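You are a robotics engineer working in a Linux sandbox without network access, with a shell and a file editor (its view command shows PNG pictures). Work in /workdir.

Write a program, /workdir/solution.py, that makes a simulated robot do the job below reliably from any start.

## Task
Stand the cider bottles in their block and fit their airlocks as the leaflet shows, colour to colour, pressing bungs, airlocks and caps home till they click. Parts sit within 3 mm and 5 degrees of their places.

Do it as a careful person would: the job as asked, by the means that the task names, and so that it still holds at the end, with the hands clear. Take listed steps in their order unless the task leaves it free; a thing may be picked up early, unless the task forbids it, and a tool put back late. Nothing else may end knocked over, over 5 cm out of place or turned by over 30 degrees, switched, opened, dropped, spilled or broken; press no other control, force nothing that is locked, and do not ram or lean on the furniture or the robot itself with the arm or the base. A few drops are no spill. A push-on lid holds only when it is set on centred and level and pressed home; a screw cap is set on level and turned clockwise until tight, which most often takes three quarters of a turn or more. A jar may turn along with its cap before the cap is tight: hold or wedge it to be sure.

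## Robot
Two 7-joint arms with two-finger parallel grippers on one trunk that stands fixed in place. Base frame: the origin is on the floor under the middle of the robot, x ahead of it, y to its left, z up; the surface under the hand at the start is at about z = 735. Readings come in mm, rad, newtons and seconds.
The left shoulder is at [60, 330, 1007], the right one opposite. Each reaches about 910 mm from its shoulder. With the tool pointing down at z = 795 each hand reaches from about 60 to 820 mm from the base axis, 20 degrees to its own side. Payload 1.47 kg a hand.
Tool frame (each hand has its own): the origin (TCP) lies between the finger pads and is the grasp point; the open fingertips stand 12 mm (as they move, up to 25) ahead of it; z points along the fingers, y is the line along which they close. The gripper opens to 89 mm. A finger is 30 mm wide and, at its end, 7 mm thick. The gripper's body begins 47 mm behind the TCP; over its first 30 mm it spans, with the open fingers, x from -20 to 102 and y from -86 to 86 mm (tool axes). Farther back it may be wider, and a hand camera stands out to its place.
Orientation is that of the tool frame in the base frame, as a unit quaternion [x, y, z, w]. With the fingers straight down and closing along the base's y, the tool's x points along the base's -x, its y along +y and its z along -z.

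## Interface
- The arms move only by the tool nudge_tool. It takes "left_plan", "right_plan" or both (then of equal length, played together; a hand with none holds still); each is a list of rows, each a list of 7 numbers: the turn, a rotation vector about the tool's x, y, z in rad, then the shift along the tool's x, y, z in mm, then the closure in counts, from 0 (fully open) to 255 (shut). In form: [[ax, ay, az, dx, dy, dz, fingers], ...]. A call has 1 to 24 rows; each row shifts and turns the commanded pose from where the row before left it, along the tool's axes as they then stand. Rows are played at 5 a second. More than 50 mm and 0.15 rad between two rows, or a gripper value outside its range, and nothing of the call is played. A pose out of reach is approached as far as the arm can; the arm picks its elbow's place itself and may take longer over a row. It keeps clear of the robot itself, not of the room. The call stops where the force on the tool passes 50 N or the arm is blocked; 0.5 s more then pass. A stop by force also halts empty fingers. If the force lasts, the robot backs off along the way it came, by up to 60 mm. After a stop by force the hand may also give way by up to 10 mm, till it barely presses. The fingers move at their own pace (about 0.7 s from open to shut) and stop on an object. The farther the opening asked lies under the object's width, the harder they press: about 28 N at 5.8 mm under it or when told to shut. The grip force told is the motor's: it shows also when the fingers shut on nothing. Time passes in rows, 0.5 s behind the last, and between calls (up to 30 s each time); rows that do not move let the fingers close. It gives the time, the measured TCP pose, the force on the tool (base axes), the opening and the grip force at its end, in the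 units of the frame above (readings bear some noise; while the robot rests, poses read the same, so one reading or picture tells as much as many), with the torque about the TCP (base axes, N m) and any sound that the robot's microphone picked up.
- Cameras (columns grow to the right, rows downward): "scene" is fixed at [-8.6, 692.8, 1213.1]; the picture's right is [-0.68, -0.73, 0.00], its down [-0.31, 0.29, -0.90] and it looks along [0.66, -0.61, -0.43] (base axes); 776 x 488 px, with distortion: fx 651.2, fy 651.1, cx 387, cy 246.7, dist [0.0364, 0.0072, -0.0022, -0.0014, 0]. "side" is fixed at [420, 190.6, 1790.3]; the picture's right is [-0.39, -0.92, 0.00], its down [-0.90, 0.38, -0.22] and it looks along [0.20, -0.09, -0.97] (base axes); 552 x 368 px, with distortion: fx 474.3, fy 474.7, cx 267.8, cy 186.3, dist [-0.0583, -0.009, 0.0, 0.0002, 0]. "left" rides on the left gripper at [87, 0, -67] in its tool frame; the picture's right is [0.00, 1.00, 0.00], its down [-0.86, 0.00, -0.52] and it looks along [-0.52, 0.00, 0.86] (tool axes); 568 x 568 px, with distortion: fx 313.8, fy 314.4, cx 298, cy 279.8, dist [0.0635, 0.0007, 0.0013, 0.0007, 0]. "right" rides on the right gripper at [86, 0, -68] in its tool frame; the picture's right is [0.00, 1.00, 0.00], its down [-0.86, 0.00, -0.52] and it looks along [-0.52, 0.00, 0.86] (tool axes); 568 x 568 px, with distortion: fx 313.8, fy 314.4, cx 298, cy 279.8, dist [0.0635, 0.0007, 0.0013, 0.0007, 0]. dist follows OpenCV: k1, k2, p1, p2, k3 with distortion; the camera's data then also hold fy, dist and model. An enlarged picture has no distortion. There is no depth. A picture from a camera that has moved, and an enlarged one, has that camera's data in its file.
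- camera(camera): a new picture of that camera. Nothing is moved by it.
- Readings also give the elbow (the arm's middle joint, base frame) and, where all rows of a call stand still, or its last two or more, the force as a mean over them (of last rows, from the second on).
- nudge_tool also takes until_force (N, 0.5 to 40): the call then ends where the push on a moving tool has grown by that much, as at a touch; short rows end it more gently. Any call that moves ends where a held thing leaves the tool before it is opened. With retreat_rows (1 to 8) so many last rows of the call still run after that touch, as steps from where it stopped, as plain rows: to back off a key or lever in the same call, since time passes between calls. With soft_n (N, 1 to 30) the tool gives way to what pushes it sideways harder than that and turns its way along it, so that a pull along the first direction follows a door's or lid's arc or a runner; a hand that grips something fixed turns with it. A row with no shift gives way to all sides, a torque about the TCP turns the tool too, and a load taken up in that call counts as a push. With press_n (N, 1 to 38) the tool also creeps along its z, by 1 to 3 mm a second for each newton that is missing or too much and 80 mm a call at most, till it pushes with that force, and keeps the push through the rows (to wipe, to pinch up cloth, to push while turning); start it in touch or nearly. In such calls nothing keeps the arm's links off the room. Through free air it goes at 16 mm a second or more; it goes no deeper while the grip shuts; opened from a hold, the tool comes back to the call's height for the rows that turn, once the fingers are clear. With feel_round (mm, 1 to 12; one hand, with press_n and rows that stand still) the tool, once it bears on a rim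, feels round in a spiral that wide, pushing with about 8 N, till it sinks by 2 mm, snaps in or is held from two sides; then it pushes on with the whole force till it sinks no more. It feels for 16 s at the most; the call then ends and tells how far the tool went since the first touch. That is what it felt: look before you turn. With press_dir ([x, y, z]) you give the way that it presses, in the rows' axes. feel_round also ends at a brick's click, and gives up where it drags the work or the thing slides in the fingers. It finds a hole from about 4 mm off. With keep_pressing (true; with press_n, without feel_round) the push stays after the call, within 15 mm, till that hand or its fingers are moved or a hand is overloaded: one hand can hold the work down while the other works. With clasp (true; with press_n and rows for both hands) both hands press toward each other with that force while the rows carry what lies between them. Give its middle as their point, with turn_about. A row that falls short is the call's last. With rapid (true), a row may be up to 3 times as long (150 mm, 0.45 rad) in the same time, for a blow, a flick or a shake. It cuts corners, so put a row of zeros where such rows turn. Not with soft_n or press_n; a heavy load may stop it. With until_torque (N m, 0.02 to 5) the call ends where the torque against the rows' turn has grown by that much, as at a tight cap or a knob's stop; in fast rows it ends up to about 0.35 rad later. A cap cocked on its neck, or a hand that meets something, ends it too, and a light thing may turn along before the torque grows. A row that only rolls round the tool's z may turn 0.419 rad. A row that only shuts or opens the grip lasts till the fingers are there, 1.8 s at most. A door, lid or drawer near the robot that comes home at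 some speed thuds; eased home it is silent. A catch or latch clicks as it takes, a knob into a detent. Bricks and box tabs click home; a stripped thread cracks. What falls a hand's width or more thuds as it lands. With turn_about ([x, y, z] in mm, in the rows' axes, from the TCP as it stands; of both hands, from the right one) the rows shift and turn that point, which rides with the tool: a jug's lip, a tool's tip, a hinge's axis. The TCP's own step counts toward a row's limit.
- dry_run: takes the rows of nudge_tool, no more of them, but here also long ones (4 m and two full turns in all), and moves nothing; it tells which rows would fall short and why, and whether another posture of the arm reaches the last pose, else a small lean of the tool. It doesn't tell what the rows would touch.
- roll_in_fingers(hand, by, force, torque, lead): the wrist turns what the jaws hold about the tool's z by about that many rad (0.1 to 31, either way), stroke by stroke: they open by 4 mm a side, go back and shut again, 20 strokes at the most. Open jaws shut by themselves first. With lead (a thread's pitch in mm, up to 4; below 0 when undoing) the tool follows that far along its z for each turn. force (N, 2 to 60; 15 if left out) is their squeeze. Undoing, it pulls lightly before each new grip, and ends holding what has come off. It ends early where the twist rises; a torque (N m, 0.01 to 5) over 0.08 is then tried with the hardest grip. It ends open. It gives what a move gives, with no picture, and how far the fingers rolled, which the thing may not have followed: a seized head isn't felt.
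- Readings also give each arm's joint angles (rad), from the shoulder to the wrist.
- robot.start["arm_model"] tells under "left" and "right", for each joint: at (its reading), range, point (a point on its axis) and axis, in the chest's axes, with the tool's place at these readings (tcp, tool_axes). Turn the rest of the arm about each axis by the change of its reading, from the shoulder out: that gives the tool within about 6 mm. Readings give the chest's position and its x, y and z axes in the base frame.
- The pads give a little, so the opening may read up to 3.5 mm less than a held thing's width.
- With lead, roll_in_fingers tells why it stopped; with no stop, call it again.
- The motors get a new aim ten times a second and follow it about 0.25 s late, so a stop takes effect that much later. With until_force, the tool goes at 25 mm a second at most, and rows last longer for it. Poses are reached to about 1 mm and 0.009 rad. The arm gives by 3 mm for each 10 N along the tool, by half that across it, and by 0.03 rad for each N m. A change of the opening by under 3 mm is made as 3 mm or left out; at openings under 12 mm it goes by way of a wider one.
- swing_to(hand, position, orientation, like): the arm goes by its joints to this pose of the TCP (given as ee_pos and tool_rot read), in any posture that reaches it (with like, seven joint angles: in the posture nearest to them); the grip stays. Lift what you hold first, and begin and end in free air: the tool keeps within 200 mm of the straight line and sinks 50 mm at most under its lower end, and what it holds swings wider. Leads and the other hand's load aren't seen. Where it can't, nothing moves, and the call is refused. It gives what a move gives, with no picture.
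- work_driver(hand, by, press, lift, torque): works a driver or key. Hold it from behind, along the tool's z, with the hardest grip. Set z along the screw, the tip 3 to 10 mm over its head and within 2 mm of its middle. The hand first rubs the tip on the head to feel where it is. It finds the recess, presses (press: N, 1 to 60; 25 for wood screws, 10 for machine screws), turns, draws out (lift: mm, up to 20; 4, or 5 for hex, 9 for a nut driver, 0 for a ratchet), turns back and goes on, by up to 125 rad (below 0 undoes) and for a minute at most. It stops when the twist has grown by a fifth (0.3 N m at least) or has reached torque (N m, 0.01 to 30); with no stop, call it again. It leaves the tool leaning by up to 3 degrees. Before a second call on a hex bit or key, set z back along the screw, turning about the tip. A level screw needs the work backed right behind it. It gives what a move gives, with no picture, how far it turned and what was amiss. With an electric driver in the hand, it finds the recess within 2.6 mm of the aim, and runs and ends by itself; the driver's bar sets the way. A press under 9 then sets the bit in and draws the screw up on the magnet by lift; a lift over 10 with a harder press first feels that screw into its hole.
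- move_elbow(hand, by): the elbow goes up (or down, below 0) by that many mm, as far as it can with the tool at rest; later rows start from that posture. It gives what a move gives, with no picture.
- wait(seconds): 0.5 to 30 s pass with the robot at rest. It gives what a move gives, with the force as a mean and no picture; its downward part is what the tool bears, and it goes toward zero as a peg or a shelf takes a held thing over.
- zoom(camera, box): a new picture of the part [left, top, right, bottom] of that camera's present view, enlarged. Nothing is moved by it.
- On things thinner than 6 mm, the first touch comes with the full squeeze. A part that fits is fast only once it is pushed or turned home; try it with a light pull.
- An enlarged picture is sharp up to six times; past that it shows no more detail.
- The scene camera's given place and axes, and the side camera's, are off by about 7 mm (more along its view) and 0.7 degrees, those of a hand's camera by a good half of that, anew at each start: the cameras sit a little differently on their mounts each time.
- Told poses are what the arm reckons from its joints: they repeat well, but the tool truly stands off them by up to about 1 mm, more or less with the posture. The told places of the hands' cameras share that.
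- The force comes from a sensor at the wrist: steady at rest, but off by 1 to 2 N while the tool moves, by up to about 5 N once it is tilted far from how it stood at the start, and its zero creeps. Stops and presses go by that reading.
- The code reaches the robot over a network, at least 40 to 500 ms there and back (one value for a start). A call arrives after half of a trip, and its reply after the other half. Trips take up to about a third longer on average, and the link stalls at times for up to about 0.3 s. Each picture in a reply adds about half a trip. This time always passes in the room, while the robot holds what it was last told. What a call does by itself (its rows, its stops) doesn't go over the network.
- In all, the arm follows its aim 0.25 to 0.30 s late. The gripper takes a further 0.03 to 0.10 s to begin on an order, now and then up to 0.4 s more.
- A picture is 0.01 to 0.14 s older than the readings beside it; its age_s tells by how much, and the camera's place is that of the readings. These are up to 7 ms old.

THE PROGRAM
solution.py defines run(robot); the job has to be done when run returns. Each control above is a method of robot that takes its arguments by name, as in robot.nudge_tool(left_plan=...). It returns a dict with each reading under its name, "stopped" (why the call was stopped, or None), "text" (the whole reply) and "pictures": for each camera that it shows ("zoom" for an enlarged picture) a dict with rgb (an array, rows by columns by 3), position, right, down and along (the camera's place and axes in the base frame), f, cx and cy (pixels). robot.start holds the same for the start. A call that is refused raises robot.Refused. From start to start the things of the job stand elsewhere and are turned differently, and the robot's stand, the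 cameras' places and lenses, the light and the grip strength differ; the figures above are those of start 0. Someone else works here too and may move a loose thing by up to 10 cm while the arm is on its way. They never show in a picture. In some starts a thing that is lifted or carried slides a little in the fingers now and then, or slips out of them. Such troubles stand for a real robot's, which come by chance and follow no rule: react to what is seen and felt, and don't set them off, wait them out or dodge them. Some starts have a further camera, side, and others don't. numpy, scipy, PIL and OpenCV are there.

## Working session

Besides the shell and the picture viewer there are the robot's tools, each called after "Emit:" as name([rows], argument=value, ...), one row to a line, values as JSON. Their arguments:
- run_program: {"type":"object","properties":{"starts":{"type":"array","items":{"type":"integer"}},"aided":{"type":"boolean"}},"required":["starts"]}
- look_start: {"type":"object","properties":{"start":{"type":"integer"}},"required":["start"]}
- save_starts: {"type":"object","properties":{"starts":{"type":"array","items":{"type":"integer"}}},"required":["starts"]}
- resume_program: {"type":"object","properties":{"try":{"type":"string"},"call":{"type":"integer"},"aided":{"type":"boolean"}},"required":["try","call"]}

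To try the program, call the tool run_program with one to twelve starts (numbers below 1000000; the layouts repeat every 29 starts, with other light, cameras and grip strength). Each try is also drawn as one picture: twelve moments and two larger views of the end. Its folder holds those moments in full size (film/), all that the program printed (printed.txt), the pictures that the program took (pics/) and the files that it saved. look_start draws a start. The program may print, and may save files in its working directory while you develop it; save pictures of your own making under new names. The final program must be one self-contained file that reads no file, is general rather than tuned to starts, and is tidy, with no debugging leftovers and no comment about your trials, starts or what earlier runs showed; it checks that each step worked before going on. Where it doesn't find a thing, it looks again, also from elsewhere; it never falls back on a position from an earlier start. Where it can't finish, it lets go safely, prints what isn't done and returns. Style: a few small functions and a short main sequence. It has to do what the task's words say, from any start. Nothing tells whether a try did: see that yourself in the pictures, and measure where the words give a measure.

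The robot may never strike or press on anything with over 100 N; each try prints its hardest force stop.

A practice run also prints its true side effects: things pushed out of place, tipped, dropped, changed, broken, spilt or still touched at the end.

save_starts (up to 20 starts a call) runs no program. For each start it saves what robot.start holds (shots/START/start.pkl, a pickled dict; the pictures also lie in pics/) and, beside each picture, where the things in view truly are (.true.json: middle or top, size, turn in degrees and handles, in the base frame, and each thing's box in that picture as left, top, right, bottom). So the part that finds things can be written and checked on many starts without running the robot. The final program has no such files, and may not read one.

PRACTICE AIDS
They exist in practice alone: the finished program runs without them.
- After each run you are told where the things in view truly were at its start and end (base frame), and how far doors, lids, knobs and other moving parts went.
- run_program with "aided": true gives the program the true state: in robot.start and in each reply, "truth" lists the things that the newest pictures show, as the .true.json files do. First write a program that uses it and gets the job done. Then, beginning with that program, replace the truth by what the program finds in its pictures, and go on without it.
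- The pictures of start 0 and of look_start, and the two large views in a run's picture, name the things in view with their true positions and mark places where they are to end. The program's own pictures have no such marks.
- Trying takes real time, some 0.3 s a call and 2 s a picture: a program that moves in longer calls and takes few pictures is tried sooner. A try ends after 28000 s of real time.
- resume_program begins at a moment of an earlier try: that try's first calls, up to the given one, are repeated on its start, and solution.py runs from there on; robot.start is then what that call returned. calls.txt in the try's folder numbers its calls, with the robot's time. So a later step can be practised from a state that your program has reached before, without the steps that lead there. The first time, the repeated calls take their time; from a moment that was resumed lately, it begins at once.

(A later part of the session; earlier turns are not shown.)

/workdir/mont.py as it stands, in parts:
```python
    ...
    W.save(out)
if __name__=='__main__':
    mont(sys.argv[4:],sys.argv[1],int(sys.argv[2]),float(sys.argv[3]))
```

View /workdir/m.png

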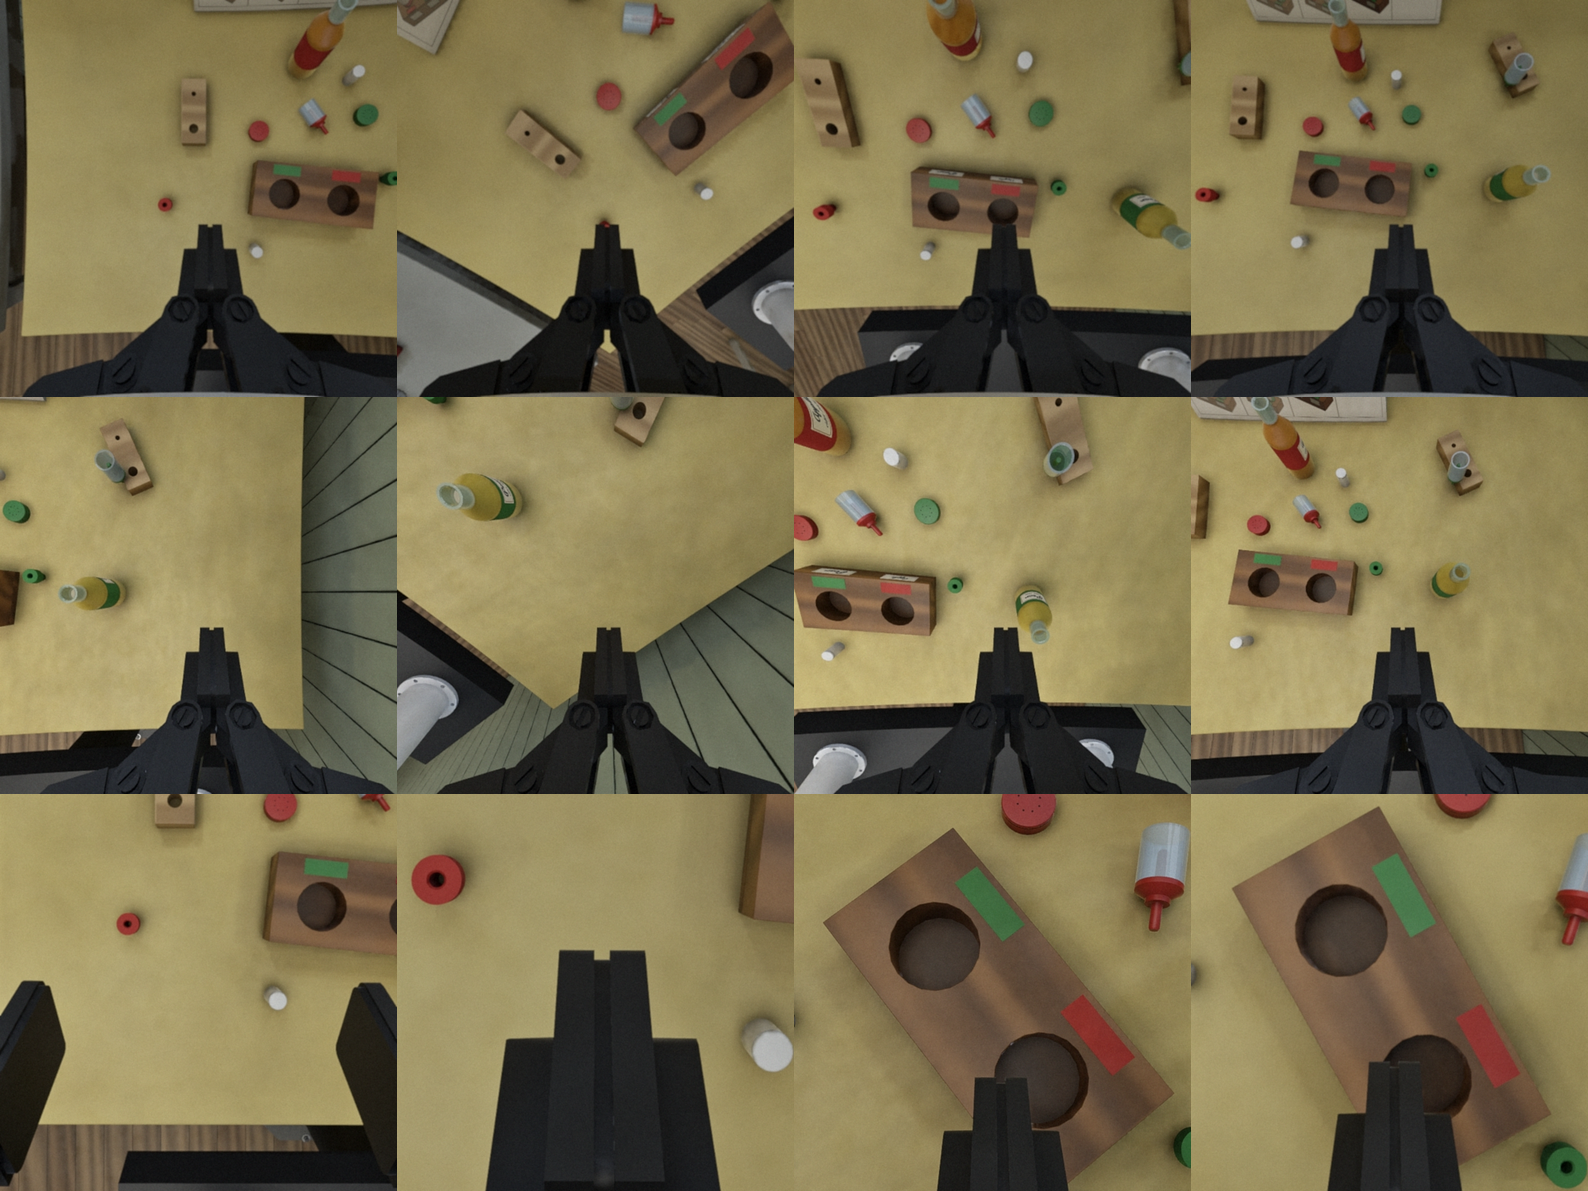

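```bash
cd /workdir; cat > dev/col.py <<'E'
import pickle, numpy as np, cv2, glob
from PIL import Image
fs=['006_start13/left_s3','006_start0/right_s3','006_start3/left_s3','006_start28/left_s2']
out=[]
for f in fs:
    p=pickle.load(open(f'runs/{f}.pkl','rb')); rgb=p['rgb'][0:380,100:500]
    c=cv2.GaussianBlur(rgb.astype(np.float32),(0,0),0.7)+8
    u=np.log(c[...,0]/c[...,1]); v=np.log(c[...,2]/c[...,1])
    t=(np.abs(u-.09)<.12)&(v<-.3)&(v>-.6); u=u-np.median(u[t]); v=v-np.median(v[t])
    cm=lambda a,lo,hi: cv2.applyColorMap(np.clip((a-lo)/(hi-lo)*255,0,255).astype(np.uint8),cv2.COLORMAP_TURBO)[...,::-1]
    out.append(np.vstack([rgb,cm(u,-.5,.5),cm(v,-.5,.5)]))
Image.fromarray(np.hstack(out)).save('m.png')
E
python3 dev/col.py
```

```text
(no output)
```

View /workdir/m.png

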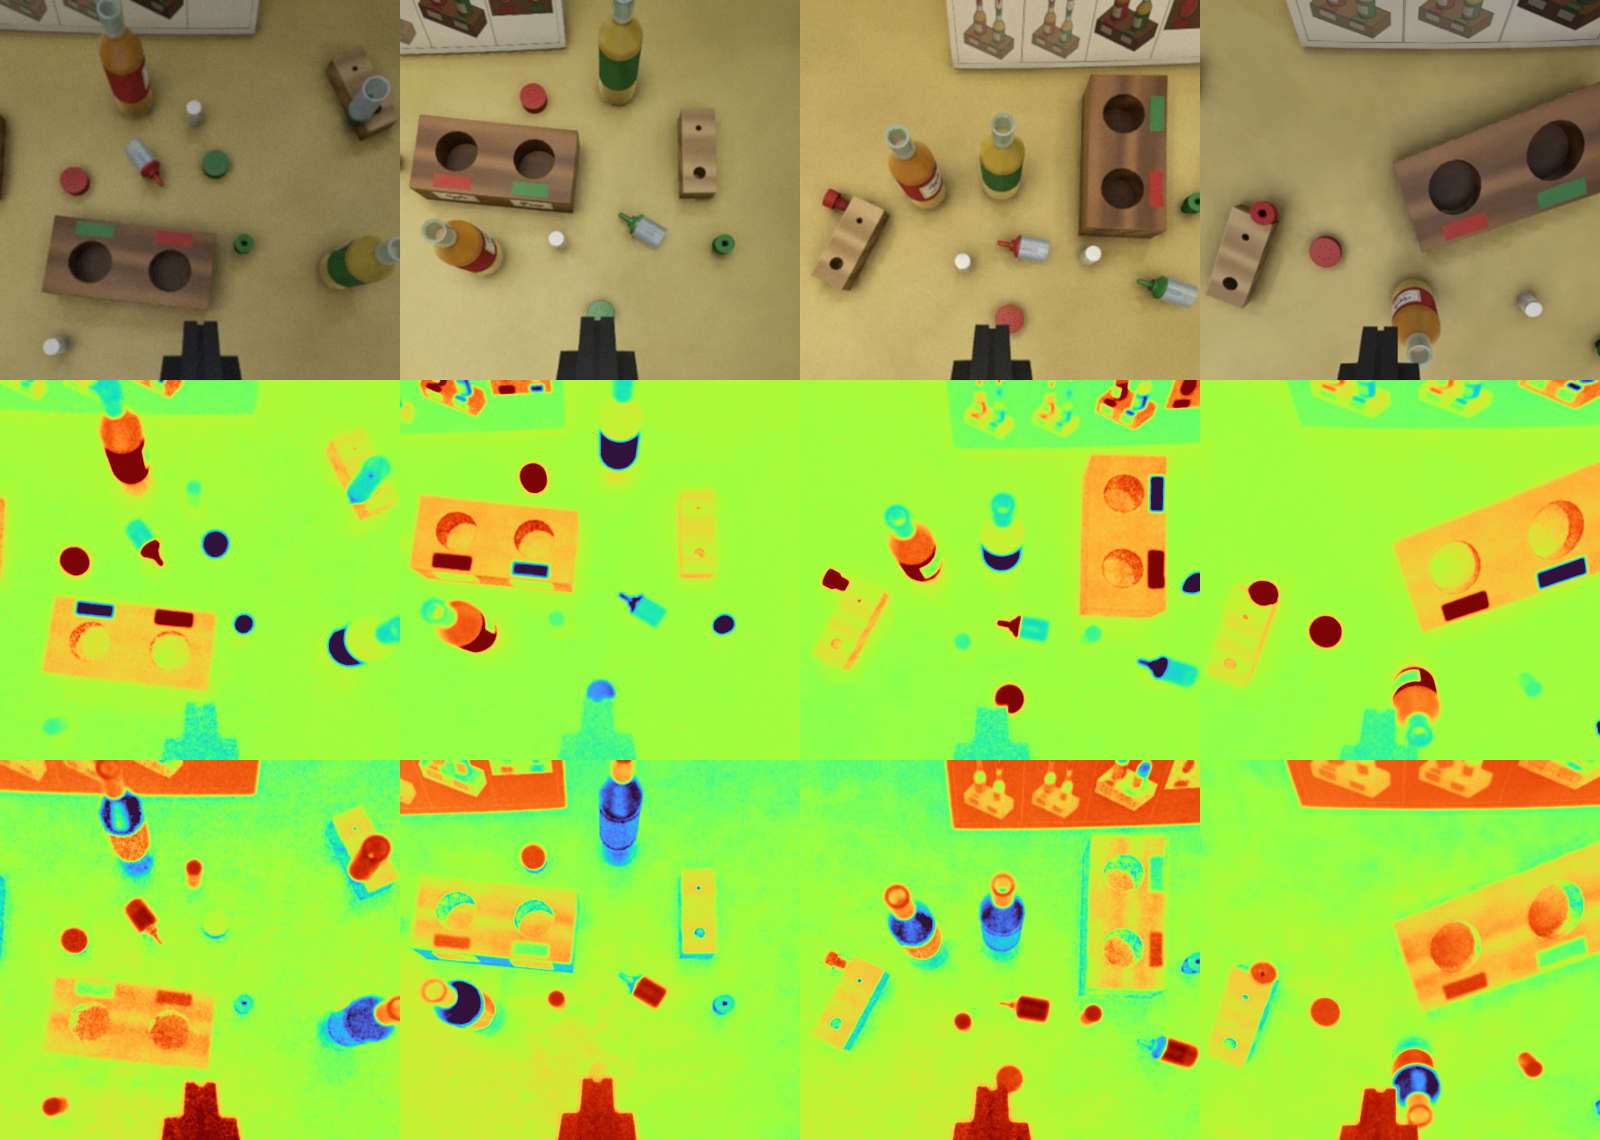

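```bash
mkdir -p /workdir/src; cd /workdir; cat > src/a_head.py <<'E'
"""Stands two cider bottles in their block and fits bungs, airlocks, floats and caps.

Lengths are in mm and poses are 4x4 matrices in the base frame. A part's own frame has its
origin under the part's middle and z up, as the part stands when it is assembled.
"""
import itertools
from dataclasses import dataclass, field

import cv2
import numpy as np
from scipy.spatial.transform import Rotation

UP = np.array([0.0, 0.0, 1.0])
TABLE = 735.0


class Trouble(Exception):
    """A step did not go as planned."""


# ---------------------------------------------------------------- geometry

def frame(position=(0, 0, 0), turn=(0, 0, 0)):
    """The pose with this position and rotation vector."""
    pose = np.eye(4)
    pose[:3, :3] = Rotation.from_rotvec(turn).as_matrix()
    pose[:3, 3] = position
    return pose


def yawed(angle):
    return frame(turn=(0, 0, angle))


def shifted(pose, offset):
    return frame(offset) @ pose


def apply(pose, points):
    return np.asarray(points, float) @ pose[:3, :3].T + pose[:3, 3]


def unit(vector):
    return vector / np.linalg.norm(vector, axis=-1, keepdims=True)


def wrap(angle):
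    return (angle + np.pi) % (2 * np.pi) - np.pi


def angle_between(a, b):
    return float(np.arccos(np.clip(unit(a) @ unit(b), -1, 1)))


def heading(vector):
    return float(np.arctan2(vector[1], vector[0]))


def circle(count):
    return np.arange(count) * 2 * np.pi / count


def lathe(*profile):
    """Points on the circles (height, radius) about z."""
    c, s = np.cos(circle(40)), np.sin(circle(40))
    return np.vstack([np.column_stack([r * c, r * s, np.full(40, h)]) for h, r in profile])


def box(xs, ys, zs):
    return np.array(list(itertools.product(xs, ys, zs)), float)

E
cat > dev/vis0.py <<'E'
MATERIALS = ('table', 'wood', 'amber', 'pale', 'green', 'red', 'dark')
def chroma(rgb):
    smooth = cv2.GaussianBlur(rgb.astype(np.float32), (0, 0), 0.8) + 8
    return np.log(smooth[..., 0] / smooth[..., 1]), np.log(smooth[..., 2] / smooth[..., 1]), smooth.max(2)
def table_tint(rgb):
    u, v, _ = chroma(rgb)
    yellow = (np.abs(u - 0.09) < 0.12) & (np.abs(v + 0.45) < 0.15)
    return np.median(u[yellow]), np.median(v[yellow])
def classify(rgb, tint):
    u, v, light = chroma(rgb)
    u, v = u - tint[0], v - tint[1]
    tests = [u > 0.06, v < -0.2, (v > 0.17) & (u < 0.03), u + 0.3 * v < -0.2, u + 0.5 * v > 0.55,
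             (light < 72) & (v > 0.25) & (np.abs(u + 0.1) < 0.2)]
    labels = np.zeros(u.shape, np.uint8)
    for index, test in enumerate(tests, 1):
        labels[test] = index
    return labels
E
cat > dev/col2.py <<'E'
import sys
exec(open('/workdir/src/a_head.py').read()); exec(open('/workdir/dev/vis0.py').read())
import pickle, glob
from PIL import Image
PAL=np.array([[200,200,120],[120,70,30],[255,140,0],[255,255,255],[0,200,0],[255,0,0],[0,0,80]],np.uint8)
out=[]
for f in sys.argv[1:]:
    p=pickle.load(open(f,'rb')); d=f.rsplit('/',1)[0]
    tint=table_tint(pickle.load(open(f"{d}/{p['cam']}_s0.pkl",'rb'))['rgb'])
    im=np.vstack([p['rgb'],PAL[classify(p['rgb'],tint)]]); out.append(cv2.resize(im,(266,532),interpolation=cv2.INTER_AREA))
while len(out)%6: out.append(out[0]*0)
Image.fromarray(np.vstack([np.hstack(out[i:i+6]) for i in range(0,len(out),6)])).save('/workdir/m.png')
E
python3 dev/col2.py runs/006_start13/*_p*.pkl runs/006_start28/*_p*.pkl
```

```text
(no output)
```

View /workdir/m.png

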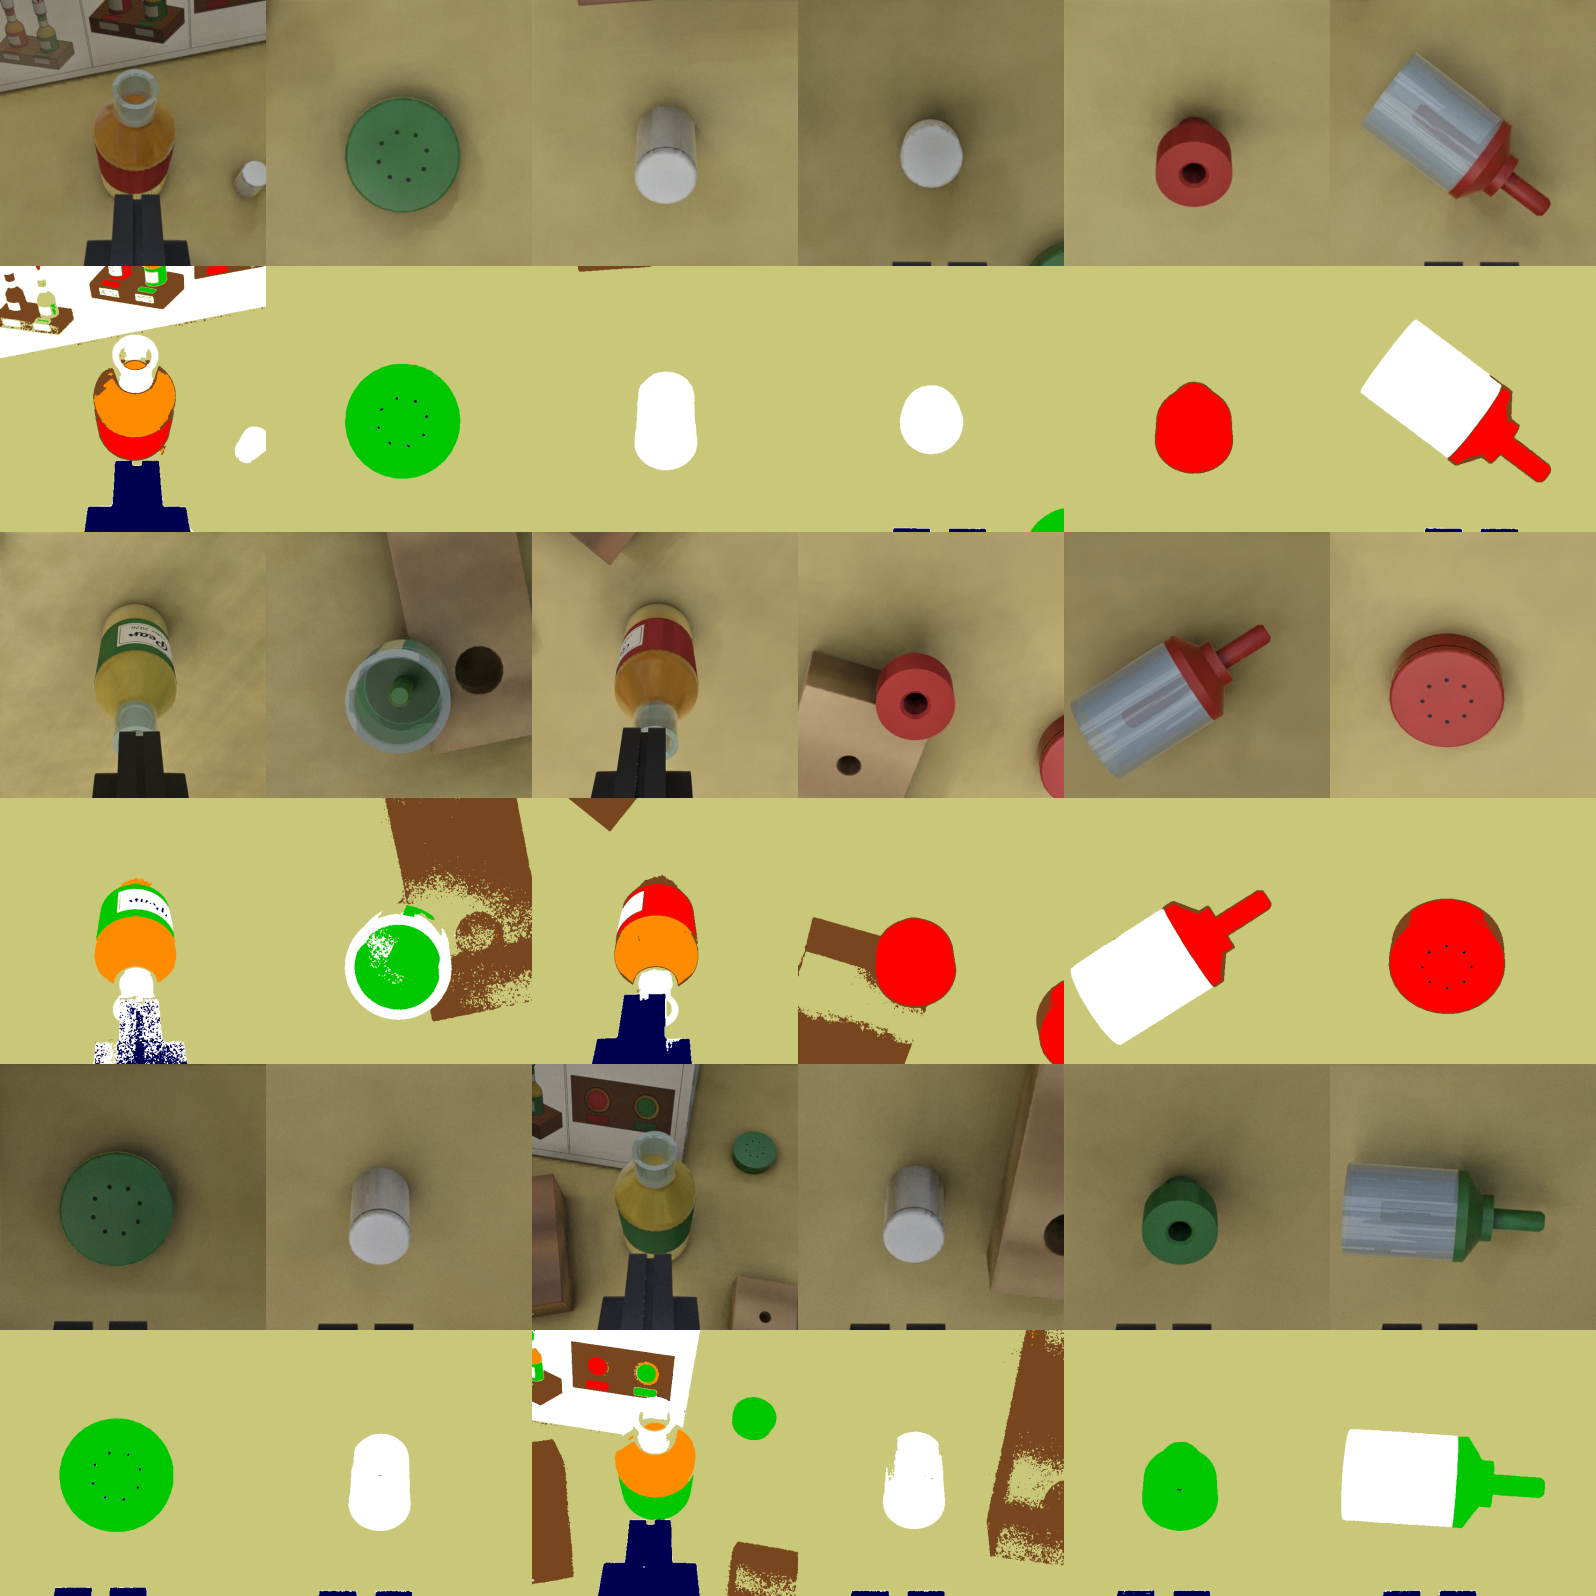

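```bash
cd /workdir; cat > dev/col3.py <<'E'
exec(open('/workdir/src/a_head.py').read()); exec(open('/workdir/dev/vis0.py').read())
import pickle, glob
from PIL import Image
np.set_printoptions(precision=2,suppress=True,linewidth=220)
H=np.zeros((500,900))
for d in sorted(glob.glob('runs/006_*')):
    for h in ('left','right'):
        T=[]
        for f in sorted(glob.glob(f'{d}/{h}_*.pkl')):
            p=pickle.load(open(f,'rb')); t=table_tint(p['rgb']); T.append(t)
            if '_p' in f or '_b' in f:
                u,v,l=chroma(p['rgb']); u-=t[0]; v-=t[1]
                H+=np.histogram2d(v.ravel(),u.ravel(),bins=(500,900),range=((-1.1,.9),(-1.8,1.8)))[0]
        T=np.array(T); print(d,h,T.mean(0),T.min(0),T.max(0))
im=cv2.applyColorMap(np.clip(np.log1p(H)*30,0,255).astype(np.uint8),cv2.COLORMAP_TURBO)[...,::-1].copy()
im=cv2.resize(im,(1620,900),interpolation=cv2.INTER_NEAREST)
for x in np.arange(-1.6,1.8,.2): X=int((x+1.8)*450); cv2.line(im,(X,0),(X,900),(255,255,255),1); cv2.putText(im,'%.1f'%x,(X+2,12),0,.45,(255,255,255))
for y in np.arange(-1,.9,.2): Y=int((y+1.1)*450); cv2.line(im,(0,Y),(1620,Y),(255,255,255),1); cv2.putText(im,'%.1f'%y,(2,Y-2),0,.45,(255,255,255))
Image.fromarray(im).resize((1296,720)).save('m.png')
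E
python3 dev/col3.py
```

```text
runs/006_start0 left [ 0.08 -0.43] [ 0.06 -0.46] [ 0.09 -0.38]
runs/006_start0 right [ 0.09 -0.43] [ 0.09 -0.46] [ 0.1  -0.42]
runs/006_start13 left [ 0.08 -0.39] [ 0.07 -0.42] [ 0.1  -0.36]
runs/006_start13 right [ 0.09 -0.39] [ 0.08 -0.4 ] [ 0.09 -0.37]
runs/006_start28 left [ 0.1  -0.39] [ 0.08 -0.41] [ 0.1  -0.37]
runs/006_start28 right [ 0.09 -0.39] [ 0.08 -0.41] [ 0.11 -0.37]
runs/006_start3 left [ 0.12 -0.47] [ 0.1 -0.5] [ 0.13 -0.45]
runs/006_start3 right [ 0.11 -0.45] [ 0.1  -0.46] [ 0.11 -0.44]
```

View /workdir/m.png

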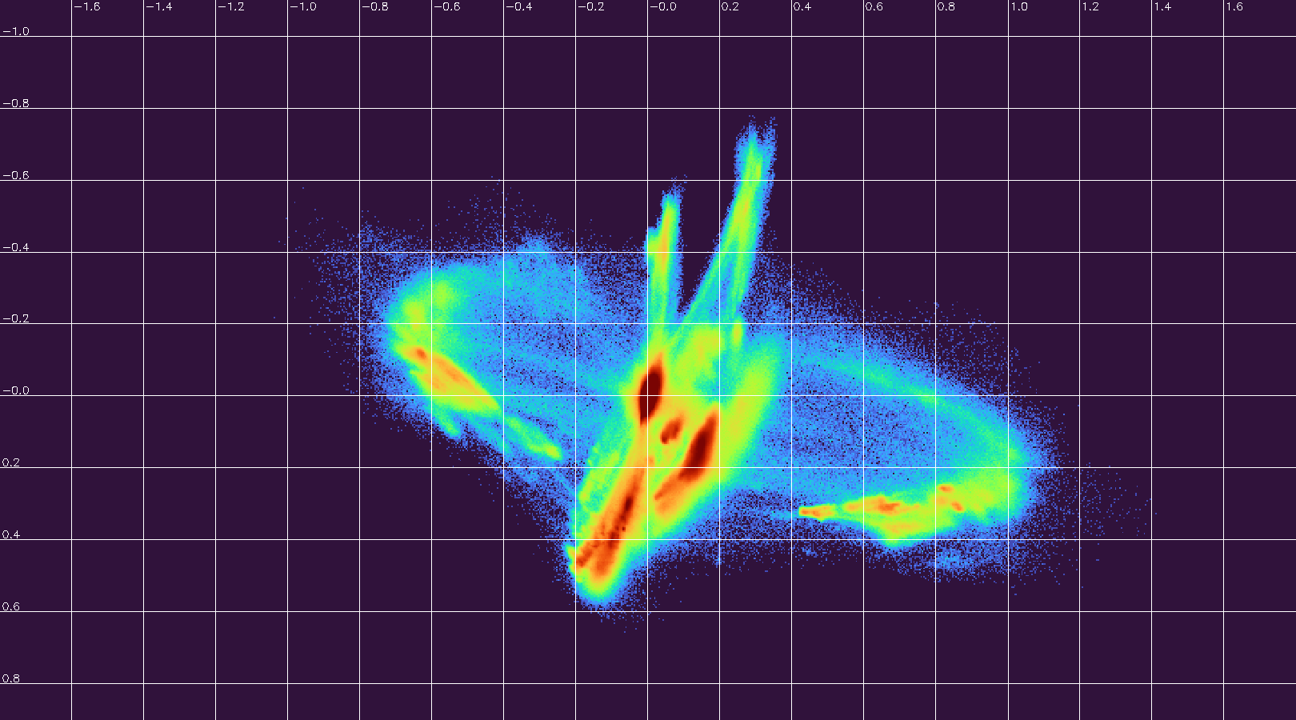

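```bash
cd /workdir; cat > src/b_things.py <<'E'
# ---------------------------------------------------------------- the things

# Each shape is a list of convex pieces; 'colour' stands for the part's own red or green.
SHAPES = {
    'bottle': [('colour', lathe((32, 29), (88, 29))),
               ('amber', lathe((88, 29), (100, 29), (125, 13.5))),
               ('pale', lathe((125, 13.5), (150, 13.5)))],
    'bung': [('colour', lathe((0, 7.5), (3, 8.7), (16, 8.7))),
             ('colour', lathe((16, 13.5), (30, 13.5)))],
    'airlock': [('colour', lathe((0, 3), (1.5, 3.9), (20, 3.9))),
                ('colour', lathe((20, 9), (24, 9))),
                ('colour', lathe((24, 9), (31, 18), (34, 18))),
                ('pale', lathe((34, 18), (75, 18)))],
    'float': [('pale', lathe((0, 11), (34, 11), (35, 10)))],
    'cap': [('colour', lathe((0, 21), (12, 21), (13, 20)))],
    'block': [('wood', box((-115, 115), (-55, 55), (0, 46))),
              ('red', box((-80, -30), (-50, -32), (46.3,))),
              ('green', box((30, 80), (-50, -32), (46.3,)))],
    'holder': [('wood', box((-65, 65), (-25, 25), (0, 26)))],
}


@dataclass(eq=False)
class Thing:
    kind: str
    colour: str = ''
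    pose: np.ndarray = None

    def __str__(self):
        return f'{self.colour} {self.kind}'.strip()

    def pieces(self, pose=None):
        """Each piece's material and its points in the base frame."""
        pose = self.pose if pose is None else pose
        return [(self.colour if material == 'colour' else material, apply(pose, points))
                for material, points in SHAPES[self.kind]]

E
cat > src/c_vision.py <<'E'
# ---------------------------------------------------------------- pictures

MATERIALS = ('table', 'wood', 'amber', 'pale', 'green', 'red', 'dark')


def chroma(rgb):
    """Log ratios of red and of blue to green, and the brightness."""
    smooth = cv2.GaussianBlur(rgb.astype(np.float32), (0, 0), 0.8) + 8
    red, green, blue = cv2.split(smooth)
    return np.log(red / green), np.log(blue / green), smooth.max(2)


def table_tint(rgb):
    red, blue, _ = chroma(rgb)
    yellow = (np.abs(red - 0.09) < 0.12) & (np.abs(blue + 0.45) < 0.17)
    return np.median(red[yellow]), np.median(blue[yellow])


def classify(rgb, tint):
    """The material of each pixel, judged against the table's colour."""
    red, blue, light = chroma(rgb)
    blue -= tint[1]
    warm = red - tint[0] + 0.3 * blue
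    tests = (warm > 0.06, blue < -0.22, (blue > 0.16) & (warm < 0.07), warm < -0.17, warm > 0.4,
             (light < 70) & (blue > 0.17) & (np.abs(warm) < 0.2))
    labels = np.zeros(light.shape, np.uint8)
    for index, test in enumerate(tests, 1):
        labels[test] = index
    return labels


def sample(image, pixels):
    x, y = np.moveaxis(pixels.astype(np.float32), -1, 0)
    return cv2.remap(image, x, y, cv2.INTER_LINEAR, borderMode=cv2.BORDER_REPLICATE)


class View:
    """A picture without distortion, with its camera's pose and its pixels' materials."""

    def __init__(self, picture, tint, correction):
        self.focal = np.array([picture['f'], picture.get('fy', picture['f'])])
        self.centre = np.array([picture['cx'], picture['cy']])
        self.told = frame(picture['position'])
        axes = np.column_stack([picture[axis] for axis in ('right', 'down', 'along')])
        self.told[:3, :3] = Rotation.from_matrix(axes).as_matrix()
        self.pose = self.told @ correction
        self.rgb = picture['rgb']
        if 'dist' in picture:
            lens = np.diag([*self.focal, 1.0])
            lens[:2, 2] = self.centre
            grid = cv2.initUndistortRectifyMap(lens, np.array(picture['dist']), None, lens,
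                                               self.rgb.shape[1::-1], cv2.CV_32FC1)
            self.rgb = cv2.remap(self.rgb, *grid, cv2.INTER_LINEAR, borderValue=(20, 20, 20))
        self.labels = classify(self.rgb, tint)
        self.size = np.array(self.labels.shape[::-1])
        self.found_edges = {}

    def project(self, points):
        local = (np.asarray(points) - self.pose[:3, 3]) @ self.pose[:3, :3]
        return self.centre + self.focal * local[..., :2] / np.maximum(local[..., 2:], 10)

    def ray(self, pixels):
        flat = (pixels - self.centre) / self.focal
        return unit(np.append(flat, np.ones_like(flat[..., :1]), -1) @ self.pose[:3, :3].T)

    def scale(self, point):
        """Millimetres a pixel at this point."""
        return max((point - self.pose[:3, 3]) @ self.pose[:3, 2], 10) / self.focal[0]

    def holds(self, pixels, border=0):
        return np.all((pixels >= border) & (pixels <= self.size - 1 - border), -1)

    def mask(self, material):
        return (self.labels == MATERIALS.index(material)).astype(np.uint8)

    def edges(self, material):
        """Points on the outlines of a material's patches, to a fraction of a pixel."""
        if material not in self.found_edges:
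            self.found_edges[material] = self.trace(self.mask(material))
        return self.found_edges[material]

    def trace(self, mask):
        soft = cv2.GaussianBlur(mask.astype(np.float32), (0, 0), 1.2)
        outlines = cv2.findContours(cv2.medianBlur(mask, 3), cv2.RETR_EXTERNAL, cv2.CHAIN_APPROX_NONE)[0]
        points = np.vstack([line[::2, 0] for line in outlines if len(line) > 14] + [[0, 0]])
        slope = np.dstack(np.gradient(soft)[::-1])[points[:, 1], points[:, 0]]
        normals = -unit(slope + 1e-6)
        steps = np.linspace(-2.5, 3.5, 13)
        points = points.astype(float)
        for _ in range(2):
            colours = sample(self.rgb.astype(np.float32), points[:, None] + normals[:, None] * steps[:, None])
            outside = colours[:, -2:].mean(1)
            step = colours[:, :2].mean(1) - outside
            contrast = np.sum(step * step, 1)
            inside = np.einsum('nsc,nc->ns', colours - outside[:, None], step) / (contrast[:, None] + 1)
            points += normals * (steps[0] - 0.25 + 0.5 * np.clip(inside, 0, 1).sum(1))[:, None]
            steps = np.linspace(-3, 3, 13)
        return points[(contrast > 150) & self.holds(points, 4)]


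# ---------------------------------------------------------------- fitting shapes to pictures

def outline_distance(outline, points):
    """Pixels by which the points lie outside the convex hull of the outline."""
    hull = outline[cv2.convexHull(outline.astype(np.float32), returnPoints=False)[:, 0]]
    along = np.roll(hull, -1, 0) - hull
    normals = unit(along[:, ::-1] * [1, -1] + 1e-9)
    return np.max(points @ normals.T - np.sum(normals * hull, 1), 1)


def misfit(view, pieces, material, points):
    """Millimetres by which edge points lie outside the pieces of this material."""
    return np.min([outline_distance(view.project(corners), points) * view.scale(corners.mean(0))
                   for made_of, corners in pieces if made_of == material], 0)


def matches(view, pieces, reach):
    """For each material the edge points near the pieces' outline, and their robust weights."""
    found = []
    for material in sorted({material for material, _ in pieces}):
        grain = view.scale(pieces[0][1].mean(0))
        width = max(reach, 0.8 * grain)
        points = view.edges(material)
        errors = misfit(view, pieces, material, points)
        near = np.abs(errors) < 3 * width
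        if near.sum() >= 6:
            weights = 1 / (1 + (errors[near] / width) ** 2)
            noise = (0.15 + 0.3 * grain) * np.sqrt(max(near.sum() / 20, 1))
            found.append((material, points[near], weights / noise))
    return found


def adjust(layout, spread, reaches):
    """The offsets, each likely within its spread, that best lay layout(offsets) on the edges.

    layout gives pairs of a view and pieces, one pair at a time.
    """
    spread = np.array(spread, float)
    probes = np.diag(np.minimum(spread * 0.01, 0.01))
    offsets = np.zeros(len(spread))
    for reach in reaches:
        pairs = [matches(view, pieces, reach) for view, pieces in layout(offsets)]

        def errors(trial):
            return np.concatenate([trial / spread] + [
                weights * misfit(view, pieces, material, points)
                for (view, pieces), found in zip(layout(trial), pairs)
                for material, points, weights in found])

        now = errors(offsets)
        slopes = np.column_stack([(errors(offsets + probe) - now) / probe.sum() for probe in probes])
        offsets = offsets - np.linalg.lstsq(slopes, now, rcond=None)[0]
    return offsets

E
cat > dev/shape.py <<'E'
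import sys
for m in ('a_head','b_things','c_vision'): exec(open(f'/workdir/src/{m}.py').read())
import pickle, glob
from PIL import Image
np.set_printoptions(precision=2,suppress=True,linewidth=220)
MOUNT=np.eye(4); MOUNT[:3,3]=[86.45,0,-67.6]; a=np.arcsin(0.5175); MOUNT[:3,:3]=np.array([[0,1,0],[-np.cos(a),0,-np.sin(a)],[-np.sin(a),0,np.cos(a)]]).T
def load(d,n):
    p=pickle.load(open(f'{d}/{n}.pkl','rb')); h=p['cam']
    v=View(p,table_tint(pickle.load(open(f'{d}/{h}_s0.pkl','rb'))['rgb']),np.eye(4)); v.p=p; return v
def draw(v,pieces,k=1):
    im=cv2.resize(v.rgb,None,fx=k,fy=k,interpolation=cv2.INTER_CUBIC)
    for m in {m for m,_ in pieces}:
        for e in v.edges(m): cv2.circle(im,tuple(np.round(((e+.5)*k-.5)*16).astype(int)),16,(0,255,255),-1,cv2.LINE_AA,4)
    for m,c in pieces:
        h=cv2.convexHull((((v.project(c)+.5)*k-.5)*16).astype(np.int32)); cv2.polylines(im,[h],True,(255,0,255),1,cv2.LINE_AA,4)
    return im
def fingers(w,P):
    tip=P[0]+np.sqrt(55**2-(w/2-P[1])**2)-55; out=[]
    for s in (-1,1):
        def slab(y0,y1,z1,half,r):
            a=np.linspace(0,np.pi/2,5); xz=[(sx*(half-r+r*np.cos(t)),z1-r+r*np.sin(t)) for sx in(-1,1) for t in a]+[(sx*half,tip-34) for sx in(-1,1)]
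            return np.array([(x,s*(w/2+y),z) for x,z in xz for y in(y0,y1)])
        out+= [('dark',slab(P[2],P[3],tip,P[4],P[5])),('dark',slab(P[3],P[6],tip-P[7],P[8],P[9])),('dark',slab(0,P[2],tip-P[10],P[4]-P[10],P[5]))]
    return out
if __name__=='__main__':
    d='runs/006_start13'; P=[25,8.9,1.3,6.8,15.5,3,12.5,13,15.5,.5,1]
    ims=[]
    for n,w in (('left_openz',88.8),('left_shutz',0)):
        v=load(d,n); T=v.told@np.linalg.inv(MOUNT)
        ims.append(draw(v,[(m,apply(T,c)) for m,c in fingers(w,P)]))
    v=load(d,'right_b1'); ims.append(draw(v,Thing('block','',frame([525,154,735],[0,0,np.radians(84)])).pieces()))
    Image.fromarray(np.hstack(ims)).save('m.png')
E
python3 dev/shape.py
```

```text
(no output)
```

View /workdir/m.png

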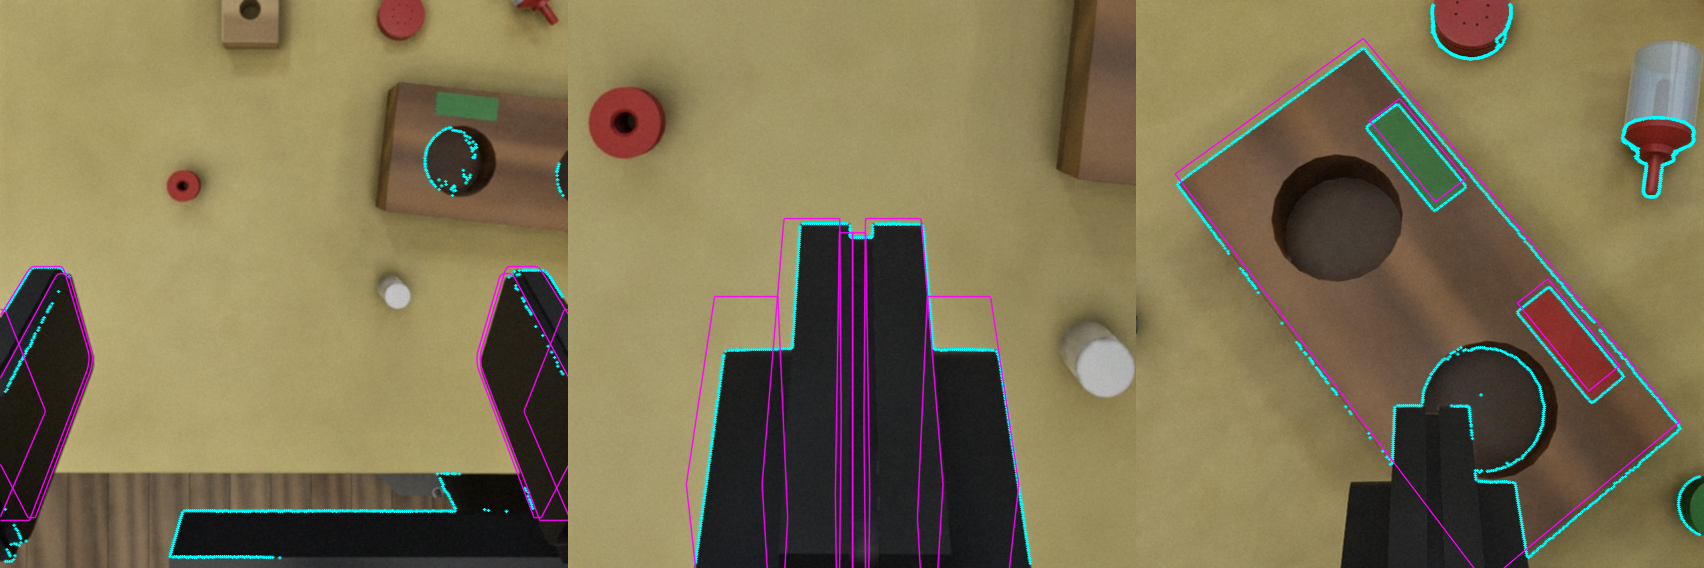

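```bash
cd /workdir; python3 - <<'E'
s=open('src/c_vision.py').read()
s=s.replace("(light < 70) & (blue > 0.17) & (np.abs(warm) < 0.2))","(light < np.where(blue > 0.17, 70, 48)) & (np.abs(warm) < 0.2))")
open('src/c_vision.py','w').write(s)
E
cat > dev/shape2.py <<'E'
exec(open('/workdir/dev/shape.py').read().split("if __name__")[0])
import os
P0=np.array([24.96,8.9,1.2,6.3,15.5,3,12.5,20,15.5,.5,1.2]); S0=np.array([55,28,-50,-30.])
def block(S,pose): return [(m,apply(pose,box((s*(S[0]-S[1]),s*(S[0]+S[1])),(S[2],S[3]),(46.3,)))) for m,s in(('red',-1),('green',1))]
res=[];cal={}
for d in sorted(glob.glob('runs/006_*')):
    st=pickle.load(open(d+'/start.pkl','rb')); tb=[t for t in st['truth'] if t['name']=='bottle block'][0]
    B0=frame([*tb['centre'][:2],735],[0,0,np.radians(tb['yaw'])])
    for h in('left','right'):
        fv=[(load(d,h+'_openz'),88.8),(load(d,h+'_shutz'),0)]
        bv=[load(d,f'{h}_{n}') for n in('b0','b1','b2','b3') if os.path.exists(f'{d}/{h}_{n}.pkl')]
        def layout(x):
            C=frame(x[:3],x[3:6]); P=P0+x[10:21]; S=S0+x[21:25]
            for v,w in fv:
                v.pose=v.told@C; T=v.told@np.linalg.inv(MOUNT)
                yield v,[(m,apply(T,c)) for m,c in fingers(w,P)]
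            for k,v in enumerate(bv):
                v.pose=shifted(v.told@C,x[25+3*k:28+3*k])
                yield v,block(S,shifted(B0,x[6:9])@yawed(x[9]))
        x=adjust(layout,[4]*3+[.007]*3+[1,1,.3,.02]+[.001,2,1,1,.5,1,1,3,1,1,1]+[3]*4+[.4]*3*len(bv),[6,6,4,3,2,2,1,1,.5,.5,.3,.3,.2,.2])
        print(d[-7:],h,x[:3],np.degrees(x[3:6]),'blk',x[6:9],'P',P0+x[10:21],'S',S0+x[21:25],'view',np.abs(x[25:]).max().round(2)); res.append(np.r_[P0+x[10:21],S0+x[21:25]]); cal[d,h]=frame(x[:3],x[3:6])
        ims=[draw(v,pc) for v,pc in layout(x)][:3]
print(np.mean(res,0),np.std(res,0)); pickle.dump(cal,open('dev/cal.pkl','wb'))
Image.fromarray(np.hstack(ims)).save('m.png')
E
time python3 dev/shape2.py
```

```text
_start0 left [-1.3   4.09 -1.16] [-0.4  0.   0.1] blk [-0.03  0.79  0.02] P [24.96  6.04  1.11  5.86 15.54  1.87 11.53 18.16 15.01  0.37 -0.94] S [ 55.1   25.64 -49.87 -31.07] view 0.23
_start0 right [0.9  1.38 4.08] [-0.02 -0.44 -0.18] blk [ 0.25 -0.28 -0.  ] P [24.96  9.47  1.14  5.8  15.58  2.73 11.38 17.38 14.69  0.32 -2.19] S [ 54.99  25.67 -48.11 -29.39] view 0.04
start13 left [-1.17  0.57  2.29] [ 0.35  0.15 -0.31] blk [-0.25 -0.62 -0.01] P [24.96  9.33  1.08  5.96 15.71  3.46 11.6  18.34 15.08  0.39 -0.04] S [ 55.59  25.9  -48.66 -29.67] view 0.11
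start13 right [-1.72 -3.4   1.74] [-0.05  0.12  0.29] blk [-0.12 -0.25 -0.  ] P [24.96  9.32  1.03  5.97 15.78  3.67 11.68 17.81 15.08  0.36 -0.11] S [ 55.56  25.85 -49.06 -30.13] view 0.16
start28 left [ 3.93 -6.69 15.29] [-0.64  0.43 -1.11] blk [ 0.48 -0.87  0.  ] P [24.96 20.95  4.95  9.4  14.3   5.29 11.33  8.25 16.43 -0.27 -2.14] S [ 54.16  25.13 -48.6  -30.12] view 0.3
start28 right [ 1.26 -0.07 -3.01] [ 0.16  0.9  -1.02] blk [-0.41  0.81  0.03] P [24.96  8.28  4.65  6.92 15.64  3.33 12.07 18.21 15.76  0.19 -0.56] S [ 55.62  25.88 -49.92 -30.95] view 0.21
_start3 left [ 1.45 -0.95  4.3 ] [ 0.11  0.27 -0.18] blk [-0.11 -0.29  0.  ] P [24.96  9.36  1.06  5.97 15.74  3.52 11.63 18.03 15.05  0.37  0.02] S [ 55.9   26.02 -50.86 -31.77] view 0.05
_start3 right [-0.42  5.43  1.37] [0.01 0.32 0.62] blk [-0.56  0.24  0.02] P [24.96  9.36 -0.19  5.9  15.44  2.86 11.46 18.74 14.88  0.41 -0.91] S [ 55.47  25.81 -48.48 -29.57] view 0.41
[ 24.96  10.26   1.85   6.47  15.47   3.34  11.58  16.87  15.25   0.27  -0.86  55.3   25.74 -49.19 -30.33] [0.   4.19 1.75 1.16 0.45 0.92 0.21 3.28 0.53 0.21 0.83 0.51 0.26 0.87 0.79]
real	0m13.241s
user	0m21.969s
sys	0m0.232s
```

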